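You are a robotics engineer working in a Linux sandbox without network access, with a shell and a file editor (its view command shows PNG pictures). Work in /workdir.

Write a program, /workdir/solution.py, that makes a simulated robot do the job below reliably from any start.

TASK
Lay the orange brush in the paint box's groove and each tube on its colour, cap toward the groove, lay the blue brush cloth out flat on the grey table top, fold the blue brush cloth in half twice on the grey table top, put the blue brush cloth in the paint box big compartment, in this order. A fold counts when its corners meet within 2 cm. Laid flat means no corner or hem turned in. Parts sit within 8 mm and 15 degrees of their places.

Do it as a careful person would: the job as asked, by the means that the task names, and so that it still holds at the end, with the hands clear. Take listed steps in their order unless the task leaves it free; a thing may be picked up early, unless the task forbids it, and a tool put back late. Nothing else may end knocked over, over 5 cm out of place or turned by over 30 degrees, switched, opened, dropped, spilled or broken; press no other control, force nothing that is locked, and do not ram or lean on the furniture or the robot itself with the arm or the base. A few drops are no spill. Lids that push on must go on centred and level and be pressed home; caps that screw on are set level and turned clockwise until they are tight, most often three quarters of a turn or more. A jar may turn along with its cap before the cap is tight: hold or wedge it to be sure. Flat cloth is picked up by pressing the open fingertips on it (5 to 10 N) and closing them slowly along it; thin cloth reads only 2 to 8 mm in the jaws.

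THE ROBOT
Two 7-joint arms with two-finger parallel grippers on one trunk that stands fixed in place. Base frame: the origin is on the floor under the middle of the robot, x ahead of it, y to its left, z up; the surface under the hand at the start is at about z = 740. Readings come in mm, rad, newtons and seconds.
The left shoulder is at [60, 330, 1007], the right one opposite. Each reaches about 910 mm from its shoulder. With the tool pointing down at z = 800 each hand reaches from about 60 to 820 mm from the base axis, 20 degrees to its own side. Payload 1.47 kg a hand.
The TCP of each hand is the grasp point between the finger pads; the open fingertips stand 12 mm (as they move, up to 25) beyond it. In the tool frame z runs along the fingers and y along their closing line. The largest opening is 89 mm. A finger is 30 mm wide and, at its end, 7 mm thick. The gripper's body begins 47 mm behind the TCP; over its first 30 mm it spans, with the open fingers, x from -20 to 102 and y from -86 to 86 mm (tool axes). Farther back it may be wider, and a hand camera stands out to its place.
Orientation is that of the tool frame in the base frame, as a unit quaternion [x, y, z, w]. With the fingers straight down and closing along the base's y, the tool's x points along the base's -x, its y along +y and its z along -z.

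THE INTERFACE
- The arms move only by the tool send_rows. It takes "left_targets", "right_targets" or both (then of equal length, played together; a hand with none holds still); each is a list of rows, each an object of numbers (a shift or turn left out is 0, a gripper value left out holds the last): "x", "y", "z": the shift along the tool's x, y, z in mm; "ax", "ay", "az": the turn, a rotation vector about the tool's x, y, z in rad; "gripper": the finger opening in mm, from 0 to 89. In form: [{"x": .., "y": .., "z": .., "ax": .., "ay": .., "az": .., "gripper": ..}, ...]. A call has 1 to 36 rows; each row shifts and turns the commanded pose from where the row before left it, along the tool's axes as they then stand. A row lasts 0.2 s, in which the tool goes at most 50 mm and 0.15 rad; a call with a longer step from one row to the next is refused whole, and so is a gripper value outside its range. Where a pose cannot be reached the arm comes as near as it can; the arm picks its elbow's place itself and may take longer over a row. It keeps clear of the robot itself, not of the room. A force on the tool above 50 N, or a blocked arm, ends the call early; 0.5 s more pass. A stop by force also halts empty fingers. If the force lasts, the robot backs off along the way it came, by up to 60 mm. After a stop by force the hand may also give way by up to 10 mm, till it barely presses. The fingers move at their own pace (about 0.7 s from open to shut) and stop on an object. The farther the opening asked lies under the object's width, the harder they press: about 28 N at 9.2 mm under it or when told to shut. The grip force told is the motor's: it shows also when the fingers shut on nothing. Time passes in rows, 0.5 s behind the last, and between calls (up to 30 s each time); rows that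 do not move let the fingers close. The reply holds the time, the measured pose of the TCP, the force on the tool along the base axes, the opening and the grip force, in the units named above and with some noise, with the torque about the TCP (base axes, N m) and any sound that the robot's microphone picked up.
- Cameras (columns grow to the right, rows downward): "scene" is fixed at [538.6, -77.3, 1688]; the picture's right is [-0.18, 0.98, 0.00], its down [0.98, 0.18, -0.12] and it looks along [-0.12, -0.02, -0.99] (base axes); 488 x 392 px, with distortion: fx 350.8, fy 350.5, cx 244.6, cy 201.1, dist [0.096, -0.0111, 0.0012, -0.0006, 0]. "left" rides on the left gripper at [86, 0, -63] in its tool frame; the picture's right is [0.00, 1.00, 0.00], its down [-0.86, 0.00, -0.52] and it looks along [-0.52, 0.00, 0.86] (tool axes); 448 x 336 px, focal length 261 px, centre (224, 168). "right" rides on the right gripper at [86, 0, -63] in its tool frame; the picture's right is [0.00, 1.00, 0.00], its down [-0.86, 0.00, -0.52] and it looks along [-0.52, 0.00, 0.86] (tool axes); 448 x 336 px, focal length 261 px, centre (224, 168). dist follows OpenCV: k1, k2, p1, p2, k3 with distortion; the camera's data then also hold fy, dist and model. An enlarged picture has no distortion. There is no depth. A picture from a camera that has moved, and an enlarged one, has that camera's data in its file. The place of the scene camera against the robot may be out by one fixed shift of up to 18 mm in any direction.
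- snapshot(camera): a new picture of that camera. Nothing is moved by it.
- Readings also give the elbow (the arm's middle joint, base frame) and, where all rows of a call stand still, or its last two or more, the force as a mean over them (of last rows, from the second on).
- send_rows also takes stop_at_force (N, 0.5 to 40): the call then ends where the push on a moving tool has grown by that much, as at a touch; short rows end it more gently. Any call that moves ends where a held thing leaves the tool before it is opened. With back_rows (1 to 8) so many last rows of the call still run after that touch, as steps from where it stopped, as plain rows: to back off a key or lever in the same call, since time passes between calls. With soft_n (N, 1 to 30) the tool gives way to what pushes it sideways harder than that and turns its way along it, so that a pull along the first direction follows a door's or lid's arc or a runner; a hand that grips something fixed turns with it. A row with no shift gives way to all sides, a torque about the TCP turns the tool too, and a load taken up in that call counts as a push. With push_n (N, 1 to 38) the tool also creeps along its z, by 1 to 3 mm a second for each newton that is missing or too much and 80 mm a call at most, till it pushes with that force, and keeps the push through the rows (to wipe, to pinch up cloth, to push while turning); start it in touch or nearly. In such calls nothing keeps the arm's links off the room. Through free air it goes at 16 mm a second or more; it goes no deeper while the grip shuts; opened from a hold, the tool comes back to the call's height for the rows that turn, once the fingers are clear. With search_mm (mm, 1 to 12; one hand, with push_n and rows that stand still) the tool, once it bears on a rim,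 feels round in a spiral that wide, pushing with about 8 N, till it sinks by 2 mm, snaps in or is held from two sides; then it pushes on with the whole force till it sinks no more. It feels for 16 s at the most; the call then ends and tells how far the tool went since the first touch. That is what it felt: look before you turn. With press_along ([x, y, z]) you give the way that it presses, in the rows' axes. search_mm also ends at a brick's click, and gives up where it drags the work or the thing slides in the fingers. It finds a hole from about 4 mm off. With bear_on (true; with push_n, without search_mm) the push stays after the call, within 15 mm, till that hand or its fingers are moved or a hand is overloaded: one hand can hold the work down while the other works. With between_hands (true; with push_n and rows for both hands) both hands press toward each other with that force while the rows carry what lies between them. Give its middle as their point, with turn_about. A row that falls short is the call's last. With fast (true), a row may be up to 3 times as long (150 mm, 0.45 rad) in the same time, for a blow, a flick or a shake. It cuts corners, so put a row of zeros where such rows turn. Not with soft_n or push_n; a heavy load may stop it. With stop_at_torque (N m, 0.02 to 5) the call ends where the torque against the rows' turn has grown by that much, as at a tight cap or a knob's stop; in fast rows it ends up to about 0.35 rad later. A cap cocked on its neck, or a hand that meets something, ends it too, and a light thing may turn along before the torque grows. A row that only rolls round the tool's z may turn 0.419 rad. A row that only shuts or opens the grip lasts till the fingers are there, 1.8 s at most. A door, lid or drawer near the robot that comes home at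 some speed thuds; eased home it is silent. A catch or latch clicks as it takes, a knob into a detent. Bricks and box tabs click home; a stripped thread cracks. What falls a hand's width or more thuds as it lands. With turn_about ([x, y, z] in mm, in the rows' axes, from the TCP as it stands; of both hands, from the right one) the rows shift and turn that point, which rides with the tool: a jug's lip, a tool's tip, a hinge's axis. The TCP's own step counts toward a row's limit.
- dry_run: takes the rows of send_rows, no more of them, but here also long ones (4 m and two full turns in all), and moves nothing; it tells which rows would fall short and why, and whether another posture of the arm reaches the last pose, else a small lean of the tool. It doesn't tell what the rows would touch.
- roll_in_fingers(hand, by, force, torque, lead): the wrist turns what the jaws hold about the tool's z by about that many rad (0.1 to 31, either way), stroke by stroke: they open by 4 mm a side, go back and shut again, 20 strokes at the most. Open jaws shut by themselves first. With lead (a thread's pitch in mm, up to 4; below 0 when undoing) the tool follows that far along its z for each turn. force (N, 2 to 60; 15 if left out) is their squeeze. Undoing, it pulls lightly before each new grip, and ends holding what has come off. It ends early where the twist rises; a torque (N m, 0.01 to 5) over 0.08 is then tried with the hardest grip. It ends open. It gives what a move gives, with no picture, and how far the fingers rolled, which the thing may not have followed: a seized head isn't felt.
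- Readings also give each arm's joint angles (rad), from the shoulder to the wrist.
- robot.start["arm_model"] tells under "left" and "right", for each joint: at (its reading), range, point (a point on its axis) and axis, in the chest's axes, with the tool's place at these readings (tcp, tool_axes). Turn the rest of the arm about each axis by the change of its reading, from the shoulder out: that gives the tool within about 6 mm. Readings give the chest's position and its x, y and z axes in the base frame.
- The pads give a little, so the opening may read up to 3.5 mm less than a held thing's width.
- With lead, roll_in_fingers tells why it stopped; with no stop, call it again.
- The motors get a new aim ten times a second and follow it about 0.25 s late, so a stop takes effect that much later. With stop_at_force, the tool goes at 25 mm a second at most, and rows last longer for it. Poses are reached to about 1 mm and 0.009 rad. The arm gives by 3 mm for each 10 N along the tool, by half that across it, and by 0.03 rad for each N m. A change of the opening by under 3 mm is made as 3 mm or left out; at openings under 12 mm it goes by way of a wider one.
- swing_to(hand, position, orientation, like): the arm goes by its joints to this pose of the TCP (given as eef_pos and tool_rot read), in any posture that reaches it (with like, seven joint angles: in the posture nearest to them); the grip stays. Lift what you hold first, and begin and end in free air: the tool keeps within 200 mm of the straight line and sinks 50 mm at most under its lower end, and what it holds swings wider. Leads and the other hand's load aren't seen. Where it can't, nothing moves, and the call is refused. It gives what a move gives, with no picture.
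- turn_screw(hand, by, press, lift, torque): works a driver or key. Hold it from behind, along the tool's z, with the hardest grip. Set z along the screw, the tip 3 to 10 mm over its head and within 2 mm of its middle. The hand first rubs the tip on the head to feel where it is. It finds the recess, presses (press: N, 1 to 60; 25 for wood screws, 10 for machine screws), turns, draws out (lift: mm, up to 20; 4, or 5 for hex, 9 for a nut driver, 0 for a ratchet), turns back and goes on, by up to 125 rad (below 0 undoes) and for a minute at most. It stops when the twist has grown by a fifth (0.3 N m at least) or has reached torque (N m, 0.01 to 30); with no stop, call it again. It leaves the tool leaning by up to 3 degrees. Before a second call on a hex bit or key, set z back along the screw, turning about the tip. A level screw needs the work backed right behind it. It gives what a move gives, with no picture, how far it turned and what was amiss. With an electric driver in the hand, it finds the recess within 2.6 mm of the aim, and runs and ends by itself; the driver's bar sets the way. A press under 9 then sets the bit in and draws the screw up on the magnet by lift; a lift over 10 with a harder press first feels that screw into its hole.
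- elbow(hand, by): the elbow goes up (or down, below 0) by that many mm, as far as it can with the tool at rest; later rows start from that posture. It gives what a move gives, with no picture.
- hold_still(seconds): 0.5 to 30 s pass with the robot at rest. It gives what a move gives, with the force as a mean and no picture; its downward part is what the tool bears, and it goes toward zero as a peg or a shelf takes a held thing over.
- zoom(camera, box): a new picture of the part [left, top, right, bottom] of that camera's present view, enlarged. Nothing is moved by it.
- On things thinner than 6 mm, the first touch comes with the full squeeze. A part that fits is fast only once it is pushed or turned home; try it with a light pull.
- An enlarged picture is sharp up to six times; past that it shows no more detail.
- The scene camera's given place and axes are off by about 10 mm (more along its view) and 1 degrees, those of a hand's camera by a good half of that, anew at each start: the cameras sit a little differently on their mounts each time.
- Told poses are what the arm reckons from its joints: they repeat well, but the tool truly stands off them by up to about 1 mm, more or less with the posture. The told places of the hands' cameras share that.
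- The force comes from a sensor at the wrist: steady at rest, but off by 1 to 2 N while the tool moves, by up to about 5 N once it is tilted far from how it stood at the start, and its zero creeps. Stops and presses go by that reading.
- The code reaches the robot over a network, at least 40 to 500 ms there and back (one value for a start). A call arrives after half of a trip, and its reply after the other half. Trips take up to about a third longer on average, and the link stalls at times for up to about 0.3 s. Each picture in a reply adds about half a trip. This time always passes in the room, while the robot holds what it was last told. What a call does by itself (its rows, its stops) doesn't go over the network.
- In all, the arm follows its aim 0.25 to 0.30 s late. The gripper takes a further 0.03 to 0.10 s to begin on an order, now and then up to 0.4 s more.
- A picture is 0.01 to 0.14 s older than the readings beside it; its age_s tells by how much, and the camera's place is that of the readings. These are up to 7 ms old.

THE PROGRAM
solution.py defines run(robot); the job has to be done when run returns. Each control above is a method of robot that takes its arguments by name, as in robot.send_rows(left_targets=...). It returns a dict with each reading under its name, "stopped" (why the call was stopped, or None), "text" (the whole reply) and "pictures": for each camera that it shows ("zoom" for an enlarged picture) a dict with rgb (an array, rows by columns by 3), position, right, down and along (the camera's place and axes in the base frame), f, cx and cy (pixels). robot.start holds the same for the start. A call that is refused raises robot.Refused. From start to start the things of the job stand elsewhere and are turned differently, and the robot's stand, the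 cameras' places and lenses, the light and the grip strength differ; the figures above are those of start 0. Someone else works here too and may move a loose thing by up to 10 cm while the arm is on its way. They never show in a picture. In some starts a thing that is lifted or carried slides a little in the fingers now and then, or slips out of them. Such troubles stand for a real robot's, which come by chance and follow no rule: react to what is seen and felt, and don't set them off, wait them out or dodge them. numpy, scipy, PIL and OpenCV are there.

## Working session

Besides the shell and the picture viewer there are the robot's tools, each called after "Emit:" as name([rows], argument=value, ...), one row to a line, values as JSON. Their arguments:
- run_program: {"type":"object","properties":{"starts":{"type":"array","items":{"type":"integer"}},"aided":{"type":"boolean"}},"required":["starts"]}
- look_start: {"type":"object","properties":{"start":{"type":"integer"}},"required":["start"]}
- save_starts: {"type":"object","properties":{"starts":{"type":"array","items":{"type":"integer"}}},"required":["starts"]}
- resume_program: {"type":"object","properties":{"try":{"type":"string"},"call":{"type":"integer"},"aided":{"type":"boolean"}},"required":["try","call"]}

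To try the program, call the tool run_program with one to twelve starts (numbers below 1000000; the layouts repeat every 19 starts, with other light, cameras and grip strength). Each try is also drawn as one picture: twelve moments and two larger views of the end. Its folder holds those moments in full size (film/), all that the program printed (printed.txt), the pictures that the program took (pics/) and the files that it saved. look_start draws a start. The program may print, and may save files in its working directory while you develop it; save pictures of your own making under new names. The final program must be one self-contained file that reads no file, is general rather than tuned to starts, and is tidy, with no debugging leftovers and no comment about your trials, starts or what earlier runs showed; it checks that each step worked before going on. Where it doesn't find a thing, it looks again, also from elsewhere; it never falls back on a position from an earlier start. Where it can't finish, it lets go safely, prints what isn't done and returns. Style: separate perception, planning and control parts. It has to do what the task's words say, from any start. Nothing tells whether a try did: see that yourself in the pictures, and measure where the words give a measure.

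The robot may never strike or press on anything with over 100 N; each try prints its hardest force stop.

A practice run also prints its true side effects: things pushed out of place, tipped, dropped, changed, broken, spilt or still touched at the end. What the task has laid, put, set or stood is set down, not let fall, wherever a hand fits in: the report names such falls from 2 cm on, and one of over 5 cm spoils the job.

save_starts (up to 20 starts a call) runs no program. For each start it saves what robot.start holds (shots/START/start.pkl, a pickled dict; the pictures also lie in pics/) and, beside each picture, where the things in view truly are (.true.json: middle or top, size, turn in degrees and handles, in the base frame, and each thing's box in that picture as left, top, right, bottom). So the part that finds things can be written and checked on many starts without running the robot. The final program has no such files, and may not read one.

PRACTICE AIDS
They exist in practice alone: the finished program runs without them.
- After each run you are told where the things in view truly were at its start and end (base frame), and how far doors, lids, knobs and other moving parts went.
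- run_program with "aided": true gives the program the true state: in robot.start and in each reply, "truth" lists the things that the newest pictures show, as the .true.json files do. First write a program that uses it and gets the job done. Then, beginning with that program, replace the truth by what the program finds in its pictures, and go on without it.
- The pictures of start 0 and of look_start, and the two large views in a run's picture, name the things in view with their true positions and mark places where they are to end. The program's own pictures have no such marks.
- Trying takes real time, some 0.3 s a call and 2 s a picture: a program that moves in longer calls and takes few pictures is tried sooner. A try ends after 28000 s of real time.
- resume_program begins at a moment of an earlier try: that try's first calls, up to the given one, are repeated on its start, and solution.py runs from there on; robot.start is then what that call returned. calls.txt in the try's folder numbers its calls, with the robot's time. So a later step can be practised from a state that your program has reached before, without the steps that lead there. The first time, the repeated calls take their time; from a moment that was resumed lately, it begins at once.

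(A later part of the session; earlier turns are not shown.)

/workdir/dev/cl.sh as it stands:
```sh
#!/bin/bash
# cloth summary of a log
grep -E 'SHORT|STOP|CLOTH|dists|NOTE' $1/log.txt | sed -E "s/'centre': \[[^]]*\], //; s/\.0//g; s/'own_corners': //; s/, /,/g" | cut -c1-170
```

Emit:
run_program(starts=[0,1,2,3,4,6,7,9,10,11,12,15], aided=true)

```text
start 0: the program ran to its end; ended at 338 s after 190 calls; force stops 0; side effects: none; picture: runs/013_start0/film.png
truly, at the start (base frame, mm): white small tube middle [548.0, 146.0, 754.0], turned -90.0 degrees; yellow small tube middle [444.0, 14.0, 754.0], turned 90.0 degrees; red small tube middle [548.0, 15.0, 754.0], turned 90.0 degrees; green small tube middle [444.0, 146.0, 754.0], turned -90.0 degrees; blue small tube middle [496.0, 14.0, 754.0], turned 90.0 degrees; black small tube middle [496.0, 146.0, 754.0], turned -90.0 degrees; blue brush cloth middle [714.0, 22.0, 747.0], its own corners [[559.0, 201.0, 751.0], [513.0, -79.0, 741.0], [867.0, -151.0, 741.0], [907.0, 149.0, 741.0]], 100% lying open; grey table top top [573.0, -370.0, 740.0], turned 90.0 degrees; paint box big compartment top [512.0, 80.0, 746.0], turned -90.0 degrees; canvas key middle [441.0, 319.0, 759.0], turned -180.0 degrees; canvas key middle [389.0, 319.0, 759.0], turned -180.0 degrees; paint box middle [438.0, 80.0, 753.0], turned -90.0 degrees; canvas key middle [493.0, 319.0, 759.0], turned -180.0 degrees; canvas key middle [337.0, 319.0, 759.0], turned -180.0 degrees; key rest middle [415.0, 355.0, 748.0], turned -90.0 degrees; canvas key middle [441.0, 399.0, 759.0], turned -180.0 degrees
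truly, at the end (base frame, mm): white small tube middle [325.0, 187.0, 754.0], turned -3.0 degrees; yellow small tube middle [326.0, 144.0, 754.0], turned 0.0 degrees; red small tube middle [326.0, 102.0, 754.0], turned 0.0 degrees; green small tube middle [326.0, 58.0, 754.0], turned 0.0 degrees; blue small tube middle [326.0, 14.0, 754.0], turned 1.0 degrees; black small tube middle [325.0, -29.0, 754.0], turned 1.0 degrees; orange brush middle [400.0, 81.0, 752.0], turned -90.0 degrees; blue brush cloth middle [513.0, 54.0, 756.0], its own corners [[586.0, 151.0, 747.0], [583.0, 149.0, 749.0], [593.0, 144.0, 750.0], [491.0, -77.0, 756.0]], 32% lying open; grey table top top [573.0, -370.0, 740.0], turned 90.0 degrees; paint box big compartment top [512.0, 80.0, 746.0], turned -90.0 degrees; canvas key middle [337.0, 399.0, 759.0], turned -180.0 degrees; canvas key middle [389.0, 399.0, 759.0], turned -180.0 degrees; canvas key middle [441.0, 399.0, 759.0], turned -180.0 degrees; canvas key middle [337.0, 319.0, 759.0], turned -180.0 degrees; canvas key middle [389.0, 319.0, 759.0], turned -180.0 degrees; key rest middle [415.0, 355.0, 748.0], turned -90.0 degrees

start 1: the program crashed; ended at 0 s after 0 calls; force stops 0; side effects: none; picture: runs/013_start1/film.png
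truly, at the start (base frame, mm): white small tube middle [548.0, 246.0, 754.0], turned -90.0 degrees; yellow small tube middle [444.0, 114.0, 754.0], turned 90.0 degrees; red small tube middle [548.0, 114.0, 754.0], turned 90.0 degrees; green small tube middle [444.0, 246.0, 754.0], turned -90.0 degrees; blue small tube middle [496.0, 114.0, 754.0], turned 90.0 degrees; black small tube middle [496.0, 246.0, 754.0], turned -90.0 degrees; orange brush middle [589.0, 180.0, 752.0], turned -90.0 degrees; blue brush cloth middle [754.0, 210.0, 745.0], its own corners [[567.0, 351.0, 741.0], [580.0, 63.0, 752.0], [932.0, 63.0, 741.0], [928.0, 365.0, 741.0]], 100% lying open; grey table top top [572.0, -270.0, 740.0], turned 90.0 degrees; paint box big compartment top [512.0, 180.0, 746.0], turned -90.0 degrees; canvas key middle [441.0, 419.0, 759.0], turned -180.0 degrees; canvas key middle [493.0, 419.0, 759.0], turned -180.0 degrees; canvas key middle [389.0, 419.0, 759.0], turned -180.0 degrees; key rest middle [415.0, 455.0, 748.0], turned -90.0 degrees; canvas key middle [337.0, 419.0, 759.0], turned -180.0 degrees; canvas key middle [441.0, 499.0, 759.0], turned 180.0 degrees
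truly, at the end (base frame, mm): white small tube middle [548.0, 246.0, 754.0], turned -90.0 degrees; yellow small tube middle [444.0, 114.0, 754.0], turned 90.0 degrees; red small tube middle [548.0, 114.0, 754.0], turned 90.0 degrees; green small tube middle [444.0, 246.0, 754.0], turned -90.0 degrees; blue small tube middle [496.0, 114.0, 754.0], turned 90.0 degrees; black small tube middle [496.0, 246.0, 754.0], turned -90.0 degrees; orange brush middle [589.0, 180.0, 752.0], turned -90.0 degrees; blue brush cloth middle [754.0, 210.0, 745.0], its own corners [[567.0, 351.0, 741.0], [580.0, 63.0, 752.0], [932.0, 63.0, 741.0], [928.0, 365.0, 741.0]], 100% lying open; grey table top top [572.0, -270.0, 740.0], turned 90.0 degrees; paint box big compartment top [512.0, 180.0, 746.0], turned -90.0 degrees; canvas key middle [441.0, 419.0, 759.0], turned -180.0 degrees; canvas key middle [493.0, 419.0, 759.0], turned -180.0 degrees; canvas key middle [389.0, 419.0, 759.0], turned -180.0 degrees; key rest middle [415.0, 455.0, 748.0], turned -90.0 degrees; canvas key middle [337.0, 419.0, 759.0], turned -180.0 degrees; canvas key middle [441.0, 499.0, 759.0], turned 180.0 degrees
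Traceback (most recent call last):
  File "solution.py", line 347, in run
    y0 = b.thing('paint box')['centre'][1]
         ~~~~~~~~~~~~~~~~~~~~^^^^^^^^^^
TypeError: 'NoneType' object is not subscriptable

start 2: the program crashed; ended at 0 s after 0 calls; force stops 0; side effects: none; picture: runs/013_start2/film.png
truly, at the start (base frame, mm): white small tube middle [548.0, 246.0, 754.0], turned -90.0 degrees; yellow small tube middle [444.0, 114.0, 754.0], turned 90.0 degrees; red small tube middle [548.0, 114.0, 754.0], turned 90.0 degrees; green small tube middle [444.0, 246.0, 754.0], turned -90.0 degrees; blue small tube middle [496.0, 114.0, 754.0], turned 90.0 degrees; black small tube middle [496.0, 246.0, 754.0], turned -90.0 degrees; orange brush middle [589.0, 180.0, 752.0], turned -90.0 degrees; blue brush cloth middle [725.0, 129.0, 746.0], its own corners [[531.0, 264.0, 764.0], [553.0, -23.0, 741.0], [915.0, -2.0, 741.0], [882.0, 299.0, 741.0]], 100% lying open; grey table top top [573.0, -270.0, 740.0], turned 90.0 degrees; paint box big compartment top [512.0, 180.0, 746.0], turned -90.0 degrees; canvas key middle [389.0, 419.0, 759.0], turned -180.0 degrees; canvas key middle [441.0, 419.0, 759.0], turned -180.0 degrees; canvas key middle [337.0, 419.0, 759.0], turned -180.0 degrees; canvas key middle [493.0, 419.0, 759.0], turned -180.0 degrees; key rest middle [415.0, 455.0, 748.0], turned -90.0 degrees; canvas key middle [389.0, 499.0, 759.0], turned 180.0 degrees
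truly, at the end (base frame, mm): white small tube middle [548.0, 246.0, 754.0], turned -90.0 degrees; yellow small tube middle [444.0, 114.0, 754.0], turned 90.0 degrees; red small tube middle [548.0, 114.0, 754.0], turned 90.0 degrees; green small tube middle [444.0, 246.0, 754.0], turned -90.0 degrees; blue small tube middle [496.0, 114.0, 754.0], turned 90.0 degrees; black small tube middle [496.0, 246.0, 754.0], turned -90.0 degrees; orange brush middle [589.0, 180.0, 752.0], turned -90.0 degrees; blue brush cloth middle [725.0, 129.0, 746.0], its own corners [[531.0, 264.0, 764.0], [553.0, -23.0, 741.0], [915.0, -2.0, 741.0], [882.0, 299.0, 741.0]], 100% lying open; grey table top top [573.0, -270.0, 740.0], turned 90.0 degrees; paint box big compartment top [512.0, 180.0, 746.0], turned -90.0 degrees; canvas key middle [389.0, 419.0, 759.0], turned -180.0 degrees; canvas key middle [441.0, 419.0, 759.0], turned -180.0 degrees; canvas key middle [337.0, 419.0, 759.0], turned -180.0 degrees; canvas key middle [493.0, 419.0, 759.0], turned -180.0 degrees; key rest middle [415.0, 455.0, 748.0], turned -90.0 degrees; canvas key middle [389.0, 499.0, 759.0], turned 180.0 degrees
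Traceback (most recent call last):
  File "solution.py", line 347, in run
    y0 = b.thing('paint box')['centre'][1]
         ~~~~~~~~~~~~~~~~~~~~^^^^^^^^^^
TypeError: 'NoneType' object is not subscriptable

start 3: the program ran to its end; ended at 303 s after 178 calls; force stops 0; side effects: none; picture: runs/013_start3/film.png
truly, at the start (base frame, mm): white small tube middle [548.0, 296.0, 754.0], turned -90.0 degrees; yellow small tube middle [444.0, 164.0, 754.0], turned 90.0 degrees; red small tube middle [548.0, 164.0, 754.0], turned 90.0 degrees; green small tube middle [444.0, 296.0, 754.0], turned -90.0 degrees; blue small tube middle [496.0, 164.0, 754.0], turned 90.0 degrees; black small tube middle [496.0, 296.0, 754.0], turned -90.0 degrees; orange brush middle [589.0, 230.0, 752.0], turned -90.0 degrees; blue brush cloth middle [763.0, 214.0, 745.0], its own corners [[576.0, 348.0, 747.0], [597.0, 60.0, 741.0], [928.0, 82.0, 741.0], [923.0, 381.0, 741.0]], 99% lying open; grey table top top [573.0, -220.0, 740.0], turned 90.0 degrees; paint box big compartment top [512.0, 230.0, 746.0], turned -90.0 degrees; paint box middle [438.0, 230.0, 753.0], turned -90.0 degrees; canvas key middle [389.0, 469.0, 759.0], turned -180.0 degrees; canvas key middle [337.0, 469.0, 759.0], turned -180.0 degrees; canvas key middle [441.0, 469.0, 759.0], turned -180.0 degrees; canvas key middle [493.0, 469.0, 759.0], turned -180.0 degrees; key rest middle [415.0, 505.0, 748.0], turned -90.0 degrees
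truly, at the end (base frame, mm): white small tube middle [327.0, 339.0, 754.0], turned -5.0 degrees; yellow small tube middle [326.0, 296.0, 754.0], turned 0.0 degrees; red small tube middle [325.0, 251.0, 754.0], turned 0.0 degrees; green small tube middle [326.0, 208.0, 754.0], turned -1.0 degrees; blue small tube middle [326.0, 165.0, 754.0], turned -1.0 degrees; black small tube middle [326.0, 123.0, 754.0], turned 2.0 degrees; orange brush middle [400.0, 234.0, 752.0], turned -90.0 degrees; blue brush cloth middle [516.0, 205.0, 757.0], its own corners [[588.0, 300.0, 747.0], [598.0, 304.0, 747.0], [609.0, 291.0, 762.0], [554.0, 95.0, 741.0]], 36% lying open; grey table top top [573.0, -220.0, 740.0], turned 90.0 degrees; paint box big compartment top [512.0, 231.0, 746.0], turned -90.0 degrees; canvas key middle [337.0, 469.0, 759.0], turned -180.0 degrees; folded t-shirt middle [385.0, -643.0, 771.0], turned -89.0 degrees; canvas key middle [389.0, 469.0, 759.0], turned -180.0 degrees; canvas key middle [337.0, 549.0, 759.0], turned 180.0 degrees; canvas key middle [389.0, 549.0, 759.0], turned 180.0 degrees; folded t-shirt middle [393.0, -638.0, 750.0], turned -91.0 degrees

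start 4: the program ran to its end; ended at 285 s after 182 calls; force stops 0; side effects: none; picture: runs/013_start4/film.png
truly, at the start (base frame, mm): white small tube middle [548.0, 246.0, 754.0], turned -90.0 degrees; yellow small tube middle [444.0, 114.0, 754.0], turned 90.0 degrees; red small tube middle [548.0, 115.0, 754.0], turned 90.0 degrees; green small tube middle [444.0, 246.0, 754.0], turned -90.0 degrees; blue small tube middle [496.0, 114.0, 754.0], turned 90.0 degrees; black small tube middle [496.0, 246.0, 754.0], turned -90.0 degrees; blue brush cloth middle [736.0, 174.0, 746.0], its own corners [[571.0, 346.0, 761.0], [543.0, 53.0, 766.0], [896.0, 6.0, 741.0], [926.0, 307.0, 741.0]], 100% lying open; grey table top top [573.0, -270.0, 740.0], turned 90.0 degrees; paint box big compartment top [512.0, 180.0, 746.0], turned -90.0 degrees; canvas key middle [493.0, 419.0, 759.0], turned -180.0 degrees; canvas key middle [441.0, 419.0, 759.0], turned -180.0 degrees; paint box middle [438.0, 180.0, 753.0], turned -90.0 degrees; canvas key middle [493.0, 499.0, 759.0], turned -180.0 degrees; key rest middle [415.0, 455.0, 748.0], turned -90.0 degrees; canvas key middle [441.0, 499.0, 759.0], turned -180.0 degrees; canvas key middle [337.0, 419.0, 759.0], turned -180.0 degrees
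truly, at the end (base frame, mm): white small tube middle [326.0, 288.0, 754.0], turned -3.0 degrees; yellow small tube middle [325.0, 245.0, 754.0], turned 0.0 degrees; red small tube middle [324.0, 203.0, 754.0], turned 0.0 degrees; green small tube middle [325.0, 159.0, 754.0], turned 0.0 degrees; blue small tube middle [325.0, 116.0, 754.0], turned 1.0 degrees; black small tube middle [326.0, 72.0, 754.0], turned 1.0 degrees; orange brush middle [400.0, 180.0, 752.0], turned -90.0 degrees; blue brush cloth middle [528.0, 144.0, 759.0], its own corners [[589.0, 257.0, 747.0], [593.0, 255.0, 747.0], [599.0, 246.0, 755.0], [570.0, 44.0, 741.0]], 33% lying open; grey table top top [573.0, -270.0, 740.0], turned 90.0 degrees; paint box big compartment top [512.0, 180.0, 746.0], turned -90.0 degrees; canvas key middle [337.0, 499.0, 759.0], turned -180.0 degrees; canvas key middle [337.0, 419.0, 759.0], turned -180.0 degrees; canvas key middle [389.0, 499.0, 759.0], turned -180.0 degrees; canvas key middle [389.0, 419.0, 759.0], turned -180.0 degrees; folded t-shirt middle [385.0, -693.0, 771.0], turned -89.0 degrees; key rest middle [415.0, 455.0, 748.0], turned -90.0 degrees

start 6: the program crashed; ended at 0 s after 0 calls; force stops 0; side effects: none; picture: runs/013_start6/film.png
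truly, at the start (base frame, mm): white small tube middle [548.0, 246.0, 754.0], turned -90.0 degrees; yellow small tube middle [444.0, 114.0, 754.0], turned 90.0 degrees; red small tube middle [548.0, 115.0, 754.0], turned 90.0 degrees; green small tube middle [444.0, 246.0, 754.0], turned -90.0 degrees; blue small tube middle [496.0, 114.0, 754.0], turned 90.0 degrees; black small tube middle [496.0, 246.0, 754.0], turned -90.0 degrees; blue brush cloth middle [738.0, 120.0, 745.0], its own corners [[575.0, 291.0, 748.0], [542.0, 3.0, 741.0], [900.0, -44.0, 741.0], [925.0, 257.0, 741.0]], 100% lying open; grey table top top [573.0, -270.0, 740.0], turned 90.0 degrees; paint box big compartment top [512.0, 180.0, 746.0], turned -90.0 degrees; canvas key middle [441.0, 419.0, 759.0], turned -180.0 degrees; canvas key middle [389.0, 419.0, 759.0], turned -180.0 degrees; canvas key middle [493.0, 419.0, 759.0], turned -180.0 degrees; canvas key middle [337.0, 419.0, 759.0], turned -180.0 degrees; key rest middle [415.0, 455.0, 748.0], turned -90.0 degrees; canvas key middle [441.0, 499.0, 759.0], turned -180.0 degrees; canvas key middle [389.0, 499.0, 759.0], turned -180.0 degrees
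truly, at the end (base frame, mm): white small tube middle [548.0, 246.0, 754.0], turned -90.0 degrees; yellow small tube middle [444.0, 114.0, 754.0], turned 90.0 degrees; red small tube middle [548.0, 115.0, 754.0], turned 90.0 degrees; green small tube middle [444.0, 246.0, 754.0], turned -90.0 degrees; blue small tube middle [496.0, 114.0, 754.0], turned 90.0 degrees; black small tube middle [496.0, 246.0, 754.0], turned -90.0 degrees; blue brush cloth middle [738.0, 120.0, 745.0], its own corners [[575.0, 291.0, 748.0], [542.0, 3.0, 741.0], [900.0, -44.0, 741.0], [925.0, 257.0, 741.0]], 100% lying open; grey table top top [573.0, -270.0, 740.0], turned 90.0 degrees; paint box big compartment top [512.0, 180.0, 746.0], turned -90.0 degrees; canvas key middle [441.0, 419.0, 759.0], turned -180.0 degrees; canvas key middle [389.0, 419.0, 759.0], turned -180.0 degrees; canvas key middle [493.0, 419.0, 759.0], turned -180.0 degrees; canvas key middle [337.0, 419.0, 759.0], turned -180.0 degrees; key rest middle [415.0, 455.0, 748.0], turned -90.0 degrees; canvas key middle [441.0, 499.0, 759.0], turned -180.0 degrees; canvas key middle [389.0, 499.0, 759.0], turned -180.0 degrees
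Traceback (most recent call last):
  File "solution.py", line 347, in run
    y0 = b.thing('paint box')['centre'][1]
         ~~~~~~~~~~~~~~~~~~~~^^^^^^^^^^
TypeError: 'NoneType' object is not subscriptable

start 7: the program ran to its end; ended at 274 s after 188 calls; force stops 0; side effects: none; picture: runs/013_start7/film.png
truly, at the start (base frame, mm): white small tube middle [548.0, 246.0, 754.0], turned -90.0 degrees; yellow small tube middle [444.0, 114.0, 754.0], turned 90.0 degrees; red small tube middle [548.0, 114.0, 754.0], turned 90.0 degrees; green small tube middle [444.0, 246.0, 754.0], turned -90.0 degrees; blue small tube middle [496.0, 114.0, 754.0], turned 90.0 degrees; black small tube middle [496.0, 246.0, 754.0], turned -90.0 degrees; orange brush middle [589.0, 180.0, 752.0], turned -90.0 degrees; blue brush cloth middle [762.0, 202.0, 745.0], its own corners [[553.0, 308.0, 766.0], [617.0, 20.0, 754.0], [949.0, 104.0, 762.0], [902.0, 383.0, 741.0]], 98% lying open; grey table top top [572.0, -270.0, 740.0], turned 90.0 degrees; paint box big compartment top [512.0, 180.0, 746.0], turned -90.0 degrees; paint box middle [438.0, 180.0, 753.0], turned -90.0 degrees; canvas key middle [389.0, 419.0, 759.0], turned -180.0 degrees; canvas key middle [441.0, 419.0, 759.0], turned -180.0 degrees; canvas key middle [337.0, 419.0, 759.0], turned -180.0 degrees; canvas key middle [493.0, 419.0, 759.0], turned -180.0 degrees; key rest middle [415.0, 455.0, 748.0], turned -90.0 degrees
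truly, at the end (base frame, mm): white small tube middle [325.0, 285.0, 754.0], turned -4.0 degrees; yellow small tube middle [326.0, 245.0, 754.0], turned 1.0 degrees; red small tube middle [326.0, 200.0, 754.0], turned -1.0 degrees; green small tube middle [325.0, 159.0, 754.0], turned 0.0 degrees; blue small tube middle [326.0, 114.0, 754.0], turned 0.0 degrees; black small tube middle [326.0, 72.0, 754.0], turned 3.0 degrees; orange brush middle [398.0, 181.0, 752.0], turned -90.0 degrees; blue brush cloth middle [525.0, 145.0, 760.0], its own corners [[585.0, 239.0, 747.0], [595.0, 243.0, 769.0], [601.0, 229.0, 779.0], [550.0, 45.0, 741.0]], 28% lying open; grey table top top [572.0, -270.0, 740.0], turned 90.0 degrees; paint box big compartment top [512.0, 180.0, 746.0], turned -90.0 degrees; canvas key middle [337.0, 499.0, 759.0], turned 180.0 degrees; canvas key middle [389.0, 499.0, 759.0], turned 180.0 degrees; canvas key middle [337.0, 419.0, 759.0], turned -180.0 degrees; canvas key middle [389.0, 419.0, 759.0], turned -180.0 degrees; folded t-shirt middle [385.0, -693.0, 771.0], turned -89.0 degrees; canvas key middle [441.0, 499.0, 759.0], turned 180.0 degrees

start 9: the program ran to its end; ended at 328 s after 182 calls; force stops 0; side effects: none; picture: runs/013_start9/film.png
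truly, at the start (base frame, mm): white small tube middle [548.0, 246.0, 754.0], turned -90.0 degrees; yellow small tube middle [444.0, 114.0, 754.0], turned 90.0 degrees; red small tube middle [548.0, 114.0, 754.0], turned 90.0 degrees; green small tube middle [444.0, 246.0, 754.0], turned -90.0 degrees; blue small tube middle [496.0, 114.0, 754.0], turned 90.0 degrees; black small tube middle [496.0, 246.0, 754.0], turned -90.0 degrees; blue brush cloth middle [726.0, 150.0, 746.0], its own corners [[528.0, 278.0, 756.0], [560.0, -7.0, 741.0], [920.0, 25.0, 741.0], [879.0, 324.0, 741.0]], 100% lying open; grey table top top [573.0, -270.0, 740.0], turned 90.0 degrees; paint box big compartment top [512.0, 180.0, 746.0], turned -90.0 degrees; canvas key middle [493.0, 419.0, 759.0], turned -180.0 degrees; canvas key middle [441.0, 419.0, 759.0], turned -180.0 degrees; paint box middle [438.0, 180.0, 753.0], turned -90.0 degrees; canvas key middle [389.0, 419.0, 759.0], turned -180.0 degrees; key rest middle [415.0, 455.0, 748.0], turned -90.0 degrees; canvas key middle [493.0, 499.0, 759.0], turned 180.0 degrees; canvas key middle [441.0, 499.0, 759.0], turned 180.0 degrees
truly, at the end (base frame, mm): white small tube middle [325.0, 287.0, 754.0], turned -2.0 degrees; yellow small tube middle [326.0, 245.0, 754.0], turned 0.0 degrees; red small tube middle [326.0, 202.0, 754.0], turned 0.0 degrees; green small tube middle [325.0, 158.0, 754.0], turned -1.0 degrees; blue small tube middle [326.0, 115.0, 754.0], turned 0.0 degrees; black small tube middle [326.0, 73.0, 754.0], turned 3.0 degrees; orange brush middle [398.0, 180.0, 752.0], turned -90.0 degrees; blue brush cloth middle [519.0, 188.0, 756.0], its own corners [[609.0, 188.0, 755.0], [588.0, 260.0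, 747.0], [598.0, 259.0, 747.0], [604.0, 167.0, 750.0]], 24% lying open; grey table top top [573.0, -270.0, 740.0], turned 90.0 degrees; paint box big compartment top [512.0, 180.0, 746.0], turned -90.0 degrees; canvas key middle [337.0, 499.0, 759.0], turned 180.0 degrees; canvas key middle [389.0, 499.0, 759.0], turned 180.0 degrees; canvas key middle [337.0, 419.0, 759.0], turned -180.0 degrees; canvas key middle [389.0, 419.0, 759.0], turned -180.0 degrees; folded t-shirt middle [385.0, -693.0, 771.0], turned -89.0 degrees; canvas key middle [441.0, 499.0, 759.0], turned 180.0 degrees

start 10: the program ran to its end; ended at 289 s after 184 calls; force stops 0; side effects: none; picture: runs/013_start10/film.png
truly, at the start (base frame, mm): white small tube middle [548.0, 246.0, 754.0], turned -90.0 degrees; yellow small tube middle [444.0, 114.0, 754.0], turned 90.0 degrees; red small tube middle [548.0, 115.0, 754.0], turned 90.0 degrees; green small tube middle [444.0, 246.0, 754.0], turned -90.0 degrees; blue small tube middle [496.0, 114.0, 754.0], turned 90.0 degrees; black small tube middle [496.0, 246.0, 754.0], turned -90.0 degrees; orange brush middle [589.0, 181.0, 752.0], turned -90.0 degrees; blue brush cloth middle [764.0, 137.0, 744.0], its own corners [[617.0, 311.0, 760.0], [573.0, 25.0, 748.0], [930.0, -21.0, 741.0], [922.0, 274.0, 741.0]], 94% lying open; grey table top top [573.0, -270.0, 740.0], turned 90.0 degrees; paint box big compartment top [512.0, 180.0, 746.0], turned -90.0 degrees; canvas key middle [493.0, 419.0, 759.0], turned -180.0 degrees; canvas key middle [493.0, 499.0, 759.0], turned -180.0 degrees; canvas key middle [389.0, 419.0, 759.0], turned -180.0 degrees; key rest middle [415.0, 455.0, 748.0], turned -90.0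 degrees; paint box middle [438.0, 180.0, 753.0], turned -90.0 degrees; canvas key middle [337.0, 419.0, 759.0], turned -180.0 degrees
truly, at the end (base frame, mm): white small tube middle [326.0, 288.0, 754.0], turned -4.0 degrees; yellow small tube middle [324.0, 247.0, 754.0], turned 0.0 degrees; red small tube middle [324.0, 202.0, 754.0], turned 1.0 degrees; green small tube middle [326.0, 159.0, 754.0], turned 0.0 degrees; blue small tube middle [324.0, 114.0, 754.0], turned 0.0 degrees; black small tube middle [326.0, 73.0, 754.0], turned 1.0 degrees; orange brush middle [399.0, 181.0, 752.0], turned -90.0 degrees; blue brush cloth middle [519.0, 164.0, 754.0], its own corners [[594.0, 239.0, 756.0], [594.0, 235.0, 761.0], [601.0, 225.0, 774.0], [590.0, 239.0, 747.0]], 26% lying open; grey table top top [573.0, -270.0, 740.0], turned 90.0 degrees; paint box big compartment top [512.0, 181.0, 746.0], turned -90.0 degrees; canvas key middle [337.0, 499.0, 759.0], turned -180.0 degrees; canvas key middle [337.0, 419.0, 759.0], turned -180.0 degrees; canvas key middle [389.0, 419.0, 759.0], turned -180.0 degrees; folded t-shirt middle [385.0, -693.0, 771.0], turned -89.0 degrees; key rest middle [415.0, 455.0, 748.0], turned -90.0 degrees; canvas key middle [441.0, 419.0, 759.0], turned -180.0 degrees

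start 11: the program crashed; ended at 0 s after 0 calls; force stops 0; side effects: none; picture: runs/013_start11/film.png
truly, at the start (base frame, mm): white small tube middle [548.0, 246.0, 754.0], turned -90.0 degrees; yellow small tube middle [444.0, 114.0, 754.0], turned 90.0 degrees; red small tube middle [548.0, 115.0, 754.0], turned 90.0 degrees; green small tube middle [444.0, 246.0, 754.0], turned -90.0 degrees; blue small tube middle [496.0, 114.0, 754.0], turned 90.0 degrees; black small tube middle [496.0, 246.0, 754.0], turned -90.0 degrees; orange brush middle [589.0, 181.0, 752.0], turned -90.0 degrees; blue brush cloth middle [758.0, 189.0, 745.0], its own corners [[555.0, 305.0, 762.0], [613.0, 12.0, 763.0], [921.0, 68.0, 741.0], [907.0, 366.0, 741.0]], 96% lying open; grey table top top [573.0, -270.0, 740.0], turned 90.0 degrees; paint box big compartment top [512.0, 180.0, 746.0], turned -90.0 degrees; long stretcher bar middle [275.0, 760.0, 757.0], turned 90.0 degrees; canvas key middle [337.0, 499.0, 759.0], turned -180.0 degrees; canvas key middle [389.0, 499.0, 759.0], turned -180.0 degrees; canvas key middle [441.0, 499.0, 759.0], turned -180.0 degrees; canvas key middle [337.0, 419.0, 759.0], turned -180.0 degrees; key rest middle [415.0, 455.0, 748.0], turned -90.0 degrees
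truly, at the end (base frame, mm): white small tube middle [548.0, 246.0, 754.0], turned -90.0 degrees; yellow small tube middle [444.0, 114.0, 754.0], turned 90.0 degrees; red small tube middle [548.0, 115.0, 754.0], turned 90.0 degrees; green small tube middle [444.0, 246.0, 754.0], turned -90.0 degrees; blue small tube middle [496.0, 114.0, 754.0], turned 90.0 degrees; black small tube middle [496.0, 246.0, 754.0], turned -90.0 degrees; orange brush middle [589.0, 181.0, 752.0], turned -90.0 degrees; blue brush cloth middle [758.0, 189.0, 745.0], its own corners [[555.0, 305.0, 762.0], [613.0, 12.0, 763.0], [921.0, 68.0, 741.0], [907.0, 366.0, 741.0]], 96% lying open; grey table top top [573.0, -270.0, 740.0], turned 90.0 degrees; paint box big compartment top [512.0, 180.0, 746.0], turned -90.0 degrees; long stretcher bar middle [275.0, 760.0, 757.0], turned 90.0 degrees; canvas key middle [337.0, 499.0, 759.0], turned -180.0 degrees; canvas key middle [389.0, 499.0, 759.0], turned -180.0 degrees; canvas key middle [441.0, 499.0, 759.0], turned -180.0 degrees; canvas key middle [337.0, 419.0, 759.0], turned -180.0 degrees; key rest middle [415.0, 455.0, 748.0], turned -90.0 degrees
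Traceback (most recent call last):
  File "solution.py", line 347, in run
    y0 = b.thing('paint box')['centre'][1]
         ~~~~~~~~~~~~~~~~~~~~^^^^^^^^^^
TypeError: 'NoneType' object is not subscriptable

start 12: the program ran to its end; ended at 286 s after 188 calls; force stops 0; side effects: none; picture: runs/013_start12/film.png
truly, at the start (base frame, mm): white small tube middle [548.0, 246.0, 754.0], turned -90.0 degrees; yellow small tube middle [444.0, 114.0, 754.0], turned 90.0 degrees; red small tube middle [548.0, 115.0, 754.0], turned 90.0 degrees; green small tube middle [444.0, 246.0, 754.0], turned -90.0 degrees; blue small tube middle [496.0, 114.0, 754.0], turned 90.0 degrees; black small tube middle [496.0, 246.0, 754.0], turned -90.0 degrees; blue brush cloth middle [730.0, 127.0, 746.0], its own corners [[560.0, 292.0, 754.0], [538.0, 4.0, 741.0], [897.0, -32.0, 741.0], [912.0, 270.0, 741.0]], 100% lying open; grey table top top [573.0, -270.0, 740.0], turned 90.0 degrees; paint box big compartment top [512.0, 180.0, 746.0], turned -90.0 degrees; canvas key middle [389.0, 419.0, 759.0], turned -180.0 degrees; canvas key middle [337.0, 419.0, 759.0], turned -180.0 degrees; paint box middle [438.0, 180.0, 753.0], turned -90.0 degrees; canvas key middle [441.0, 419.0, 759.0], turned -180.0 degrees; canvas key middle [493.0, 419.0, 759.0], turned -180.0 degrees; key rest middle [415.0, 455.0, 748.0], turned -90.0 degrees; canvas key middle [389.0, 499.0, 759.0], turned -180.0 degrees
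truly, at the end (base frame, mm): white small tube middle [325.0, 286.0, 754.0], turned -4.0 degrees; yellow small tube middle [325.0, 246.0, 754.0], turned -1.0 degrees; red small tube middle [323.0, 202.0, 754.0], turned 0.0 degrees; green small tube middle [325.0, 158.0, 754.0], turned 0.0 degrees; blue small tube middle [324.0, 115.0, 754.0], turned 0.0 degrees; black small tube middle [326.0, 73.0, 754.0], turned 4.0 degrees; orange brush middle [396.0, 181.0, 752.0], turned -89.0 degrees; blue brush cloth middle [516.0, 145.0, 759.0], its own corners [[589.0, 236.0, 747.0], [600.0, 234.0, 750.0], [602.0, 233.0, 756.0], [506.0, 44.0, 741.0]], 29% lying open; grey table top top [573.0, -270.0, 740.0], turned 90.0 degrees; paint box big compartment top [512.0, 181.0, 746.0], turned -90.0 degrees; canvas key middle [337.0, 499.0, 759.0], turned -180.0 degrees; canvas key middle [337.0, 419.0, 759.0], turned -180.0 degrees; canvas key middle [389.0, 499.0, 759.0], turned -180.0 degrees; canvas key middle [389.0, 419.0, 759.0], turned -180.0 degrees; folded t-shirt middle [385.0, -693.0, 771.0], turned -89.0 degrees; canvas key middle [441.0, 499.0, 759.0], turned -180.0 degrees

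start 15: the program ran to its end; ended at 277 s after 178 calls; force stops 0; side effects: none; picture: runs/013_start15/film.png
truly, at the start (base frame, mm): white small tube middle [548.0, 246.0, 754.0], turned -90.0 degrees; yellow small tube middle [444.0, 114.0, 754.0], turned 90.0 degrees; red small tube middle [548.0, 114.0, 754.0], turned 90.0 degrees; green small tube middle [444.0, 246.0, 754.0], turned -90.0 degrees; blue small tube middle [496.0, 114.0, 754.0], turned 90.0 degrees; black small tube middle [496.0, 246.0, 754.0], turned -90.0 degrees; orange brush middle [589.0, 180.0, 752.0], turned -90.0 degrees; blue brush cloth middle [751.0, 107.0, 744.0], its own corners [[572.0, 260.0, 750.0], [567.0, -32.0, 741.0], [931.0, -40.0, 741.0], [923.0, 263.0, 741.0]], 100% lying open; grey table top top [572.0, -270.0, 740.0], turned 90.0 degrees; paint box big compartment top [512.0, 180.0, 746.0], turned -90.0 degrees; paint box middle [438.0, 180.0, 753.0], turned -90.0 degrees; canvas key middle [441.0, 419.0, 759.0], turned -180.0 degrees; canvas key middle [493.0, 419.0, 759.0], turned -180.0 degrees; canvas key middle [389.0, 419.0, 759.0], turned -180.0 degrees; key rest middle [415.0, 455.0, 748.0], turned -90.0 degrees; canvas key middle [441.0, 499.0, 759.0], turned 180.0 degrees
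truly, at the end (base frame, mm): white small tube middle [325.0, 290.0, 754.0], turned -2.0 degrees; yellow small tube middle [324.0, 246.0, 754.0], turned 0.0 degrees; red small tube middle [325.0, 203.0, 754.0], turned 0.0 degrees; green small tube middle [325.0, 160.0, 754.0], turned -1.0 degrees; blue small tube middle [323.0, 115.0, 754.0], turned 0.0 degrees; black small tube middle [322.0, 74.0, 754.0], turned 5.0 degrees; orange brush middle [398.0, 181.0, 752.0], turned -90.0 degrees; blue brush cloth middle [518.0, 179.0, 754.0], its own corners [[600.0, 246.0, 747.0], [595.0, 250.0, 748.0], [598.0, 249.0, 757.0], [590.0, 246.0, 747.0]], 25% lying open; grey table top top [572.0, -270.0, 740.0], turned 90.0 degrees; paint box big compartment top [512.0, 181.0, 746.0], turned -90.0 degrees; canvas key middle [337.0, 499.0, 759.0], turned 180.0 degrees; canvas key middle [337.0, 419.0, 759.0], turned -180.0 degrees; canvas key middle [389.0, 499.0, 759.0], turned 180.0 degrees; canvas key middle [389.0, 419.0, 759.0], turned -180.0 degrees; folded t-shirt middle [385.0, -693.0, 771.0], turned -89.0 degrees; canvas key middle [441.0, 499.0, 759.0], turned 180.0 degrees
```

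```bash
cd /workdir; for s in 0 3 4 7 9 10 12 15; do echo == $s; dev/cl.sh runs/013_start$s | awk '/CLOTH flat/{f=1} (f||/NOTE|STOP|SHORT/)' | grep -vE "CLOTH (mid|dragged)" | awk '{k=$2" "$3} k!=p||!/CLOTH/{print} /CLOTH/{p=k}' | sed -E "s/'top_z': //; s/'lies_open'://; s/'//g; s/ //g"; done
```

```text
== 0
NOTE(0,0,0,80,0,89,0,0,44,58)
STOPstoppedinrow4(lefthand):theforceonthetoolchangedbyasmuchaswasasked;thecommandedposenowli
STOPstoppedinrow4(lefthand):theforceonthetoolchangedbyasmuchaswasasked;thecommandedposenowli
[135]CLOTHflat{743,[[281,-89,741],[280,-392,741],[641,-400,741],[644,-96,741]],1}
NOTEopenings[2.8,2.4]
[143]CLOTHheld{770,[[295,-89,752],[294,-392,754],[617,-397,741],[617,-94,741]],0.95}
[152]CLOTHfold1{762,[[623,-98,742],[616,-393,753],[620,-396,741],[617,-94,741]],0.53}
dists{03:(7,7),12:(5,13)}
NOTEopenings[8.4]
[163]CLOTHheld{789,[[623,-118,742],[591,-392,789],[604,-409,745],[617,-113,741]],0.48}
[170]CLOTHfold2{768,[[623,-113,743],[617,-115,745],[618,-123,751],[617,-109,741]],0.27}
dists{01:(6,7),02:(11,14),03:(7,7),12:(8,10),13:(6,7),23:(14,17)}
NOTEopenings[3.6]
[180]CLOTHlifted{797,[[600,-96,765],[590,-106,768],[605,-126,778],[611,-95,741]],0.24}
[185]CLOTHin{782,[[586,151,747],[583,149,749],[593,144,750],[491,-77,756]],0.32}
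dists{01:(4,4),02:(10,10),12:(11,11)}
== 3
NOTE(1,1.5,0,65,1,60,1,5,44,58)
[123]CLOTHflat{744,[[281,62,741],[278,-239,741],[640,-243,741],[644,58,741]],1}
NOTEopenings[2.3,2.3]
[131]CLOTHheld{770,[[320,62,753],[316,-241,754],[637,-242,741],[638,60,741]],0.95}
[140]CLOTHfold1{758,[[641,54,748],[633,-238,754],[639,-241,741],[639,59,741]],0.54}
dists{03:(5,9),12:(7,15)}
NOTEopenings[7.2]
[151]CLOTHheld{773,[[641,54,747],[625,-224,760],[631,-220,750],[639,58,741]],0.49}
[158]CLOTHfold2{779,[[642,56,743],[641,55,748],[643,48,756],[639,60,741]],0.27}
dists{01:(1,5),02:(8,15),03:(5,5),12:(7,11),13:(5,9),23:(13,20)}
NOTEopenings[4.6]
[168]CLOTHlifted{804,[[619,33,772],[619,25,795],[639,5,795],[624,58,741]],0.23}
[173]CLOTHin{788,[[588,300,747],[598,304,747],[609,291,762],[554,95,741]],0.36}
dists{01:(11,11),02:(23,27),12:(17,23)}
== 4
NOTE(0,0,1,80,1,60,0,0,44,58)
[123]CLOTHflat{744,[[280,9,741],[280,-290,741],[643,-289,741],[642,11,741]],1}
NOTEopenings[2.4,2.4]
[131]CLOTHheld{769,[[295,11,753],[294,-290,752],[618,-290,741],[617,10,741]],0.95}
[140]CLOTHfold1{757,[[619,6,749],[616,-286,752],[620,-289,741],[619,10,741]],0.52}
dists{03:(4,9),12:(5,12)}
[144]CLOTHpat{757,[[619,6,746],[617,-286,750],[620,-289,741],[618,10,741]],0.52}
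dists{03:(4,6),12:(4,10)}
[150]CLOTHfold1{757,[[619,6,746],[617,-286,750],[620,-289,741],[618,10,741]],0.52}
NOTEopenings[8.4]
[155]CLOTHheld{786,[[619,5,746],[589,-267,786],[601,-282,741],[618,9,741]],0.47}
[162]CLOTHfold2{779,[[620,10,743],[622,6,743],[621,-2,748],[618,13,741]],0.27}
dists{01:(4,4),02:(12,13),03:(4,4),12:(8,9),13:(8,8),23:(15,17)}
NOTEopenings[6.9]
[172]CLOTHlifted{789,[[610,10,752],[610,15,761],[620,-2,787],[616,29,741]],0.25}
[177]CLOTHin{791,[[589,257,747],[593,255,747],[599,246,755],[570,44,741]],0.33}
dists{01:(4,4),02:(15,17),12:(11,13)}
== 7
NOTE(0,1.5,1,65,1,60,1,0,55,70)
STOPstoppedinrow3(lefthand):theforceonthetoolchangedbyasmuchaswasasked;thecommandedposenowli
[129]CLOTHflat{745,[[281,10,741],[282,-290,741],[643,-287,741],[644,10,741]],1}
NOTEopenings[2.9,2.3]
[137]CLOTHheld{770,[[296,11,752],[296,-290,753],[620,-286,741],[618,13,741]],0.94}
[146]CLOTHfold1{758,[[621,7,751],[615,-283,755],[621,-286,741],[621,12,741]],0.52}
dists{03:(5,11),12:(7,16)}
[150]CLOTHpat{758,[[622,7,743],[618,-283,751],[621,-286,741],[620,13,741]],0.52}
dists{03:(6,7),12:(4,11)}
[156]CLOTHfold1{758,[[622,7,743],[618,-283,751],[621,-286,741],[620,13,741]],0.52}
NOTEopenings[8.1]
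[161]CLOTHheld{773,[[622,6,743],[606,-269,757],[612,-266,751],[620,12,741]],0.47}
[168]CLOTHfold2{783,[[623,10,742],[618,11,750],[620,2,756],[620,14,741]],0.26}
dists{01:(5,9),02:(9,16),03:(5,5),12:(9,11),13:(4,10),23:(12,19)}
NOTEopenings[5.2]
[178]CLOTHlifted{803,[[602,-23,777],[608,-40,803],[612,-50,800],[620,12,741]],0.25}
[183]CLOTHin{793,[[585,239,747],[595,243,769],[601,229,779],[550,45,741]],0.28}
dists{01:(11,24),02:(19,37),12:(15,18)}
== 9
NOTE(1,1.5,1,65,0,75,0,0,95,85)
[123]CLOTHflat{743,[[281,12,741],[281,-290,741],[644,-292,741],[643,11,741]],1}
NOTEopenings[2.5,2.5]
[131]CLOTHheld{771,[[318,12,753],[320,-290,754],[642,-291,741],[638,12,741]],0.95}
[140]CLOTHfold1{761,[[643,6,743],[640,-288,753],[644,-291,741],[639,12,741]],0.53}
dists{03:(7,7),12:(5,13)}
[144]CLOTHpat{761,[[644,7,743],[641,-288,751],[644,-291,741],[639,12,741]],0.53}
dists{03:(7,7),12:(4,11)}
[150]CLOTHfold1{761,[[644,7,743],[641,-288,751],[644,-291,741],[639,12,741]],0.53}
NOTEopenings[7.6]
[155]CLOTHheld{772,[[647,-12,742],[632,-297,758],[636,-295,751],[642,-7,741]],0.48}
[162]CLOTHfold2{778,[[646,-8,743],[643,-11,752],[644,-18,756],[641,-4,741]],0.26}
dists{01:(4,10),02:(10,17),03:(6,7),12:(7,8),13:(7,13),23:(14,21)}
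NOTEopenings[7.2]
[172]CLOTHlifted{812,[[650,-31,741],[628,-36,769],[633,-34,776],[644,-28,741]],0.2}
[177]CLOTHin{784,[[609,188,755],[588,260,747],[598,259,747],[604,167,750]],0.24}
dists{01:(75,75),02:(72,72),03:(22,22),12:(10,10),13:(94,94),23:(92,92)}
== 10
NOTE(0,0,0,80,1,75,1,5,55,70)
STOPstoppedinrow3(lefthand):theforceonthetoolchangedbyasmuchaswasasked;thecommandedposenowli
[129]CLOTHflat{743,[[282,8,741],[283,-291,741],[643,-291,741],[644,8,741]],1}
NOTEopenings[2.2,2.2]
[137]CLOTHheld{770,[[297,12,755],[296,-290,753],[620,-289,741],[617,11,741]],0.93}
[146]CLOTHfold1{758,[[620,8,750],[618,-284,754],[621,-289,741],[619,10,741]],0.51}
dists{03:(2,9),12:(6,14)}
NOTEopenings[7]
[157]CLOTHheld{785,[[620,8,750],[590,-264,785],[604,-279,741],[619,11,741]],0.47}
[164]CLOTHfold2{789,[[621,12,745],[614,11,746],[617,2,759],[619,14,741]],0.26}
dists{01:(7,7),02:(11,18),03:(3,5),12:(9,16),13:(6,8),23:(12,22)}
NOTEopenings[8.5]
[174]CLOTHlifted{798,[[609,-19,782],[611,-26,787],[617,-42,791],[596,-1,751]],0.23}
[179]CLOTHin{785,[[594,239,756],[594,235,761],[601,225,774],[590,239,747]],0.26}
dists{01:(4,6),02:(16,24),03:(4,10),12:(12,18),13:(6,15),23:(18,32)}
== 12
NOTE(0,1.5,0,65,1,75,0.5,3,50,62)
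STOPstoppedinrow9(lefthand):theheldthingleftthetool;thecommandedposeisnowthemeasuredone
[133]CLOTHflat{744,[[283,9,741],[281,-291,741],[642,-295,741],[646,6,741]],1}
NOTEopenings[2.6,2.6]
[141]CLOTHheld{771,[[298,9,752],[297,-291,753],[620,-293,741],[619,10,741]],0.96}
[150]CLOTHfold1{758,[[620,4,752],[617,-288,753],[621,-293,741],[621,10,741]],0.52}
dists{03:(6,13),12:(6,14)}
NOTEopenings[7.7]
[161]CLOTHheld{775,[[620,2,751],[610,-274,761],[612,-270,749],[621,8,741]],0.47}
[168]CLOTHfold2{784,[[622,6,743],[619,3,754],[619,-2,757],[621,11,741]],0.26}
dists{01:(4,12),02:(9,16),03:(5,5),12:(5,6),13:(8,15),23:(13,21)}
NOTEopenings[4.5]
[178]CLOTHlifted{786,[[589,4,765],[614,-19,783],[615,-31,786],[617,13,741]],0.25}
[183]CLOTHin{795,[[589,236,747],[600,234,750],[602,233,756],[506,44,741]],0.29}
dists{01:(11,12),02:(13,16),12:(2,6)}
== 15
NOTE(1,1.5,0,80,1,75,0,0,70,85)
[123]CLOTHflat{744,[[278,9,741],[282,-291,741],[644,-292,741],[642,11,741]],1}
NOTEopenings[2.4,2.4]
[131]CLOTHheld{770,[[316,10,753],[322,-291,753],[643,-289,741],[635,14,741]],0.94}
[140]CLOTHfold1{758,[[637,11,748],[641,-283,753],[646,-289,741],[635,14,741]],0.53}
dists{03:(4,8),12:(8,14)}
NOTEopenings[6.4]
[151]CLOTHheld{787,[[637,10,748],[610,-262,787],[626,-279,741],[635,13,741]],0.48}
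[158]CLOTHfold2{774,[[638,12,742],[633,11,744],[634,7,752],[635,15,741]],0.27}
dists{01:(5,5),02:(6,12),03:(4,4),12:(4,9),13:(4,5),23:(8,14)}
NOTEopenings[7.2]
[168]CLOTHlifted{790,[[629,8,769],[623,12,779],[625,10,786],[622,14,764]],0.21}
[173]CLOTHin{775,[[600,246,747],[595,250,748],[598,249,757],[590,246,747]],0.25}
dists{01:(6,6),02:(4,11),03:(10,10),12:(3,10),13:(6,6),23:(9,13)}
```

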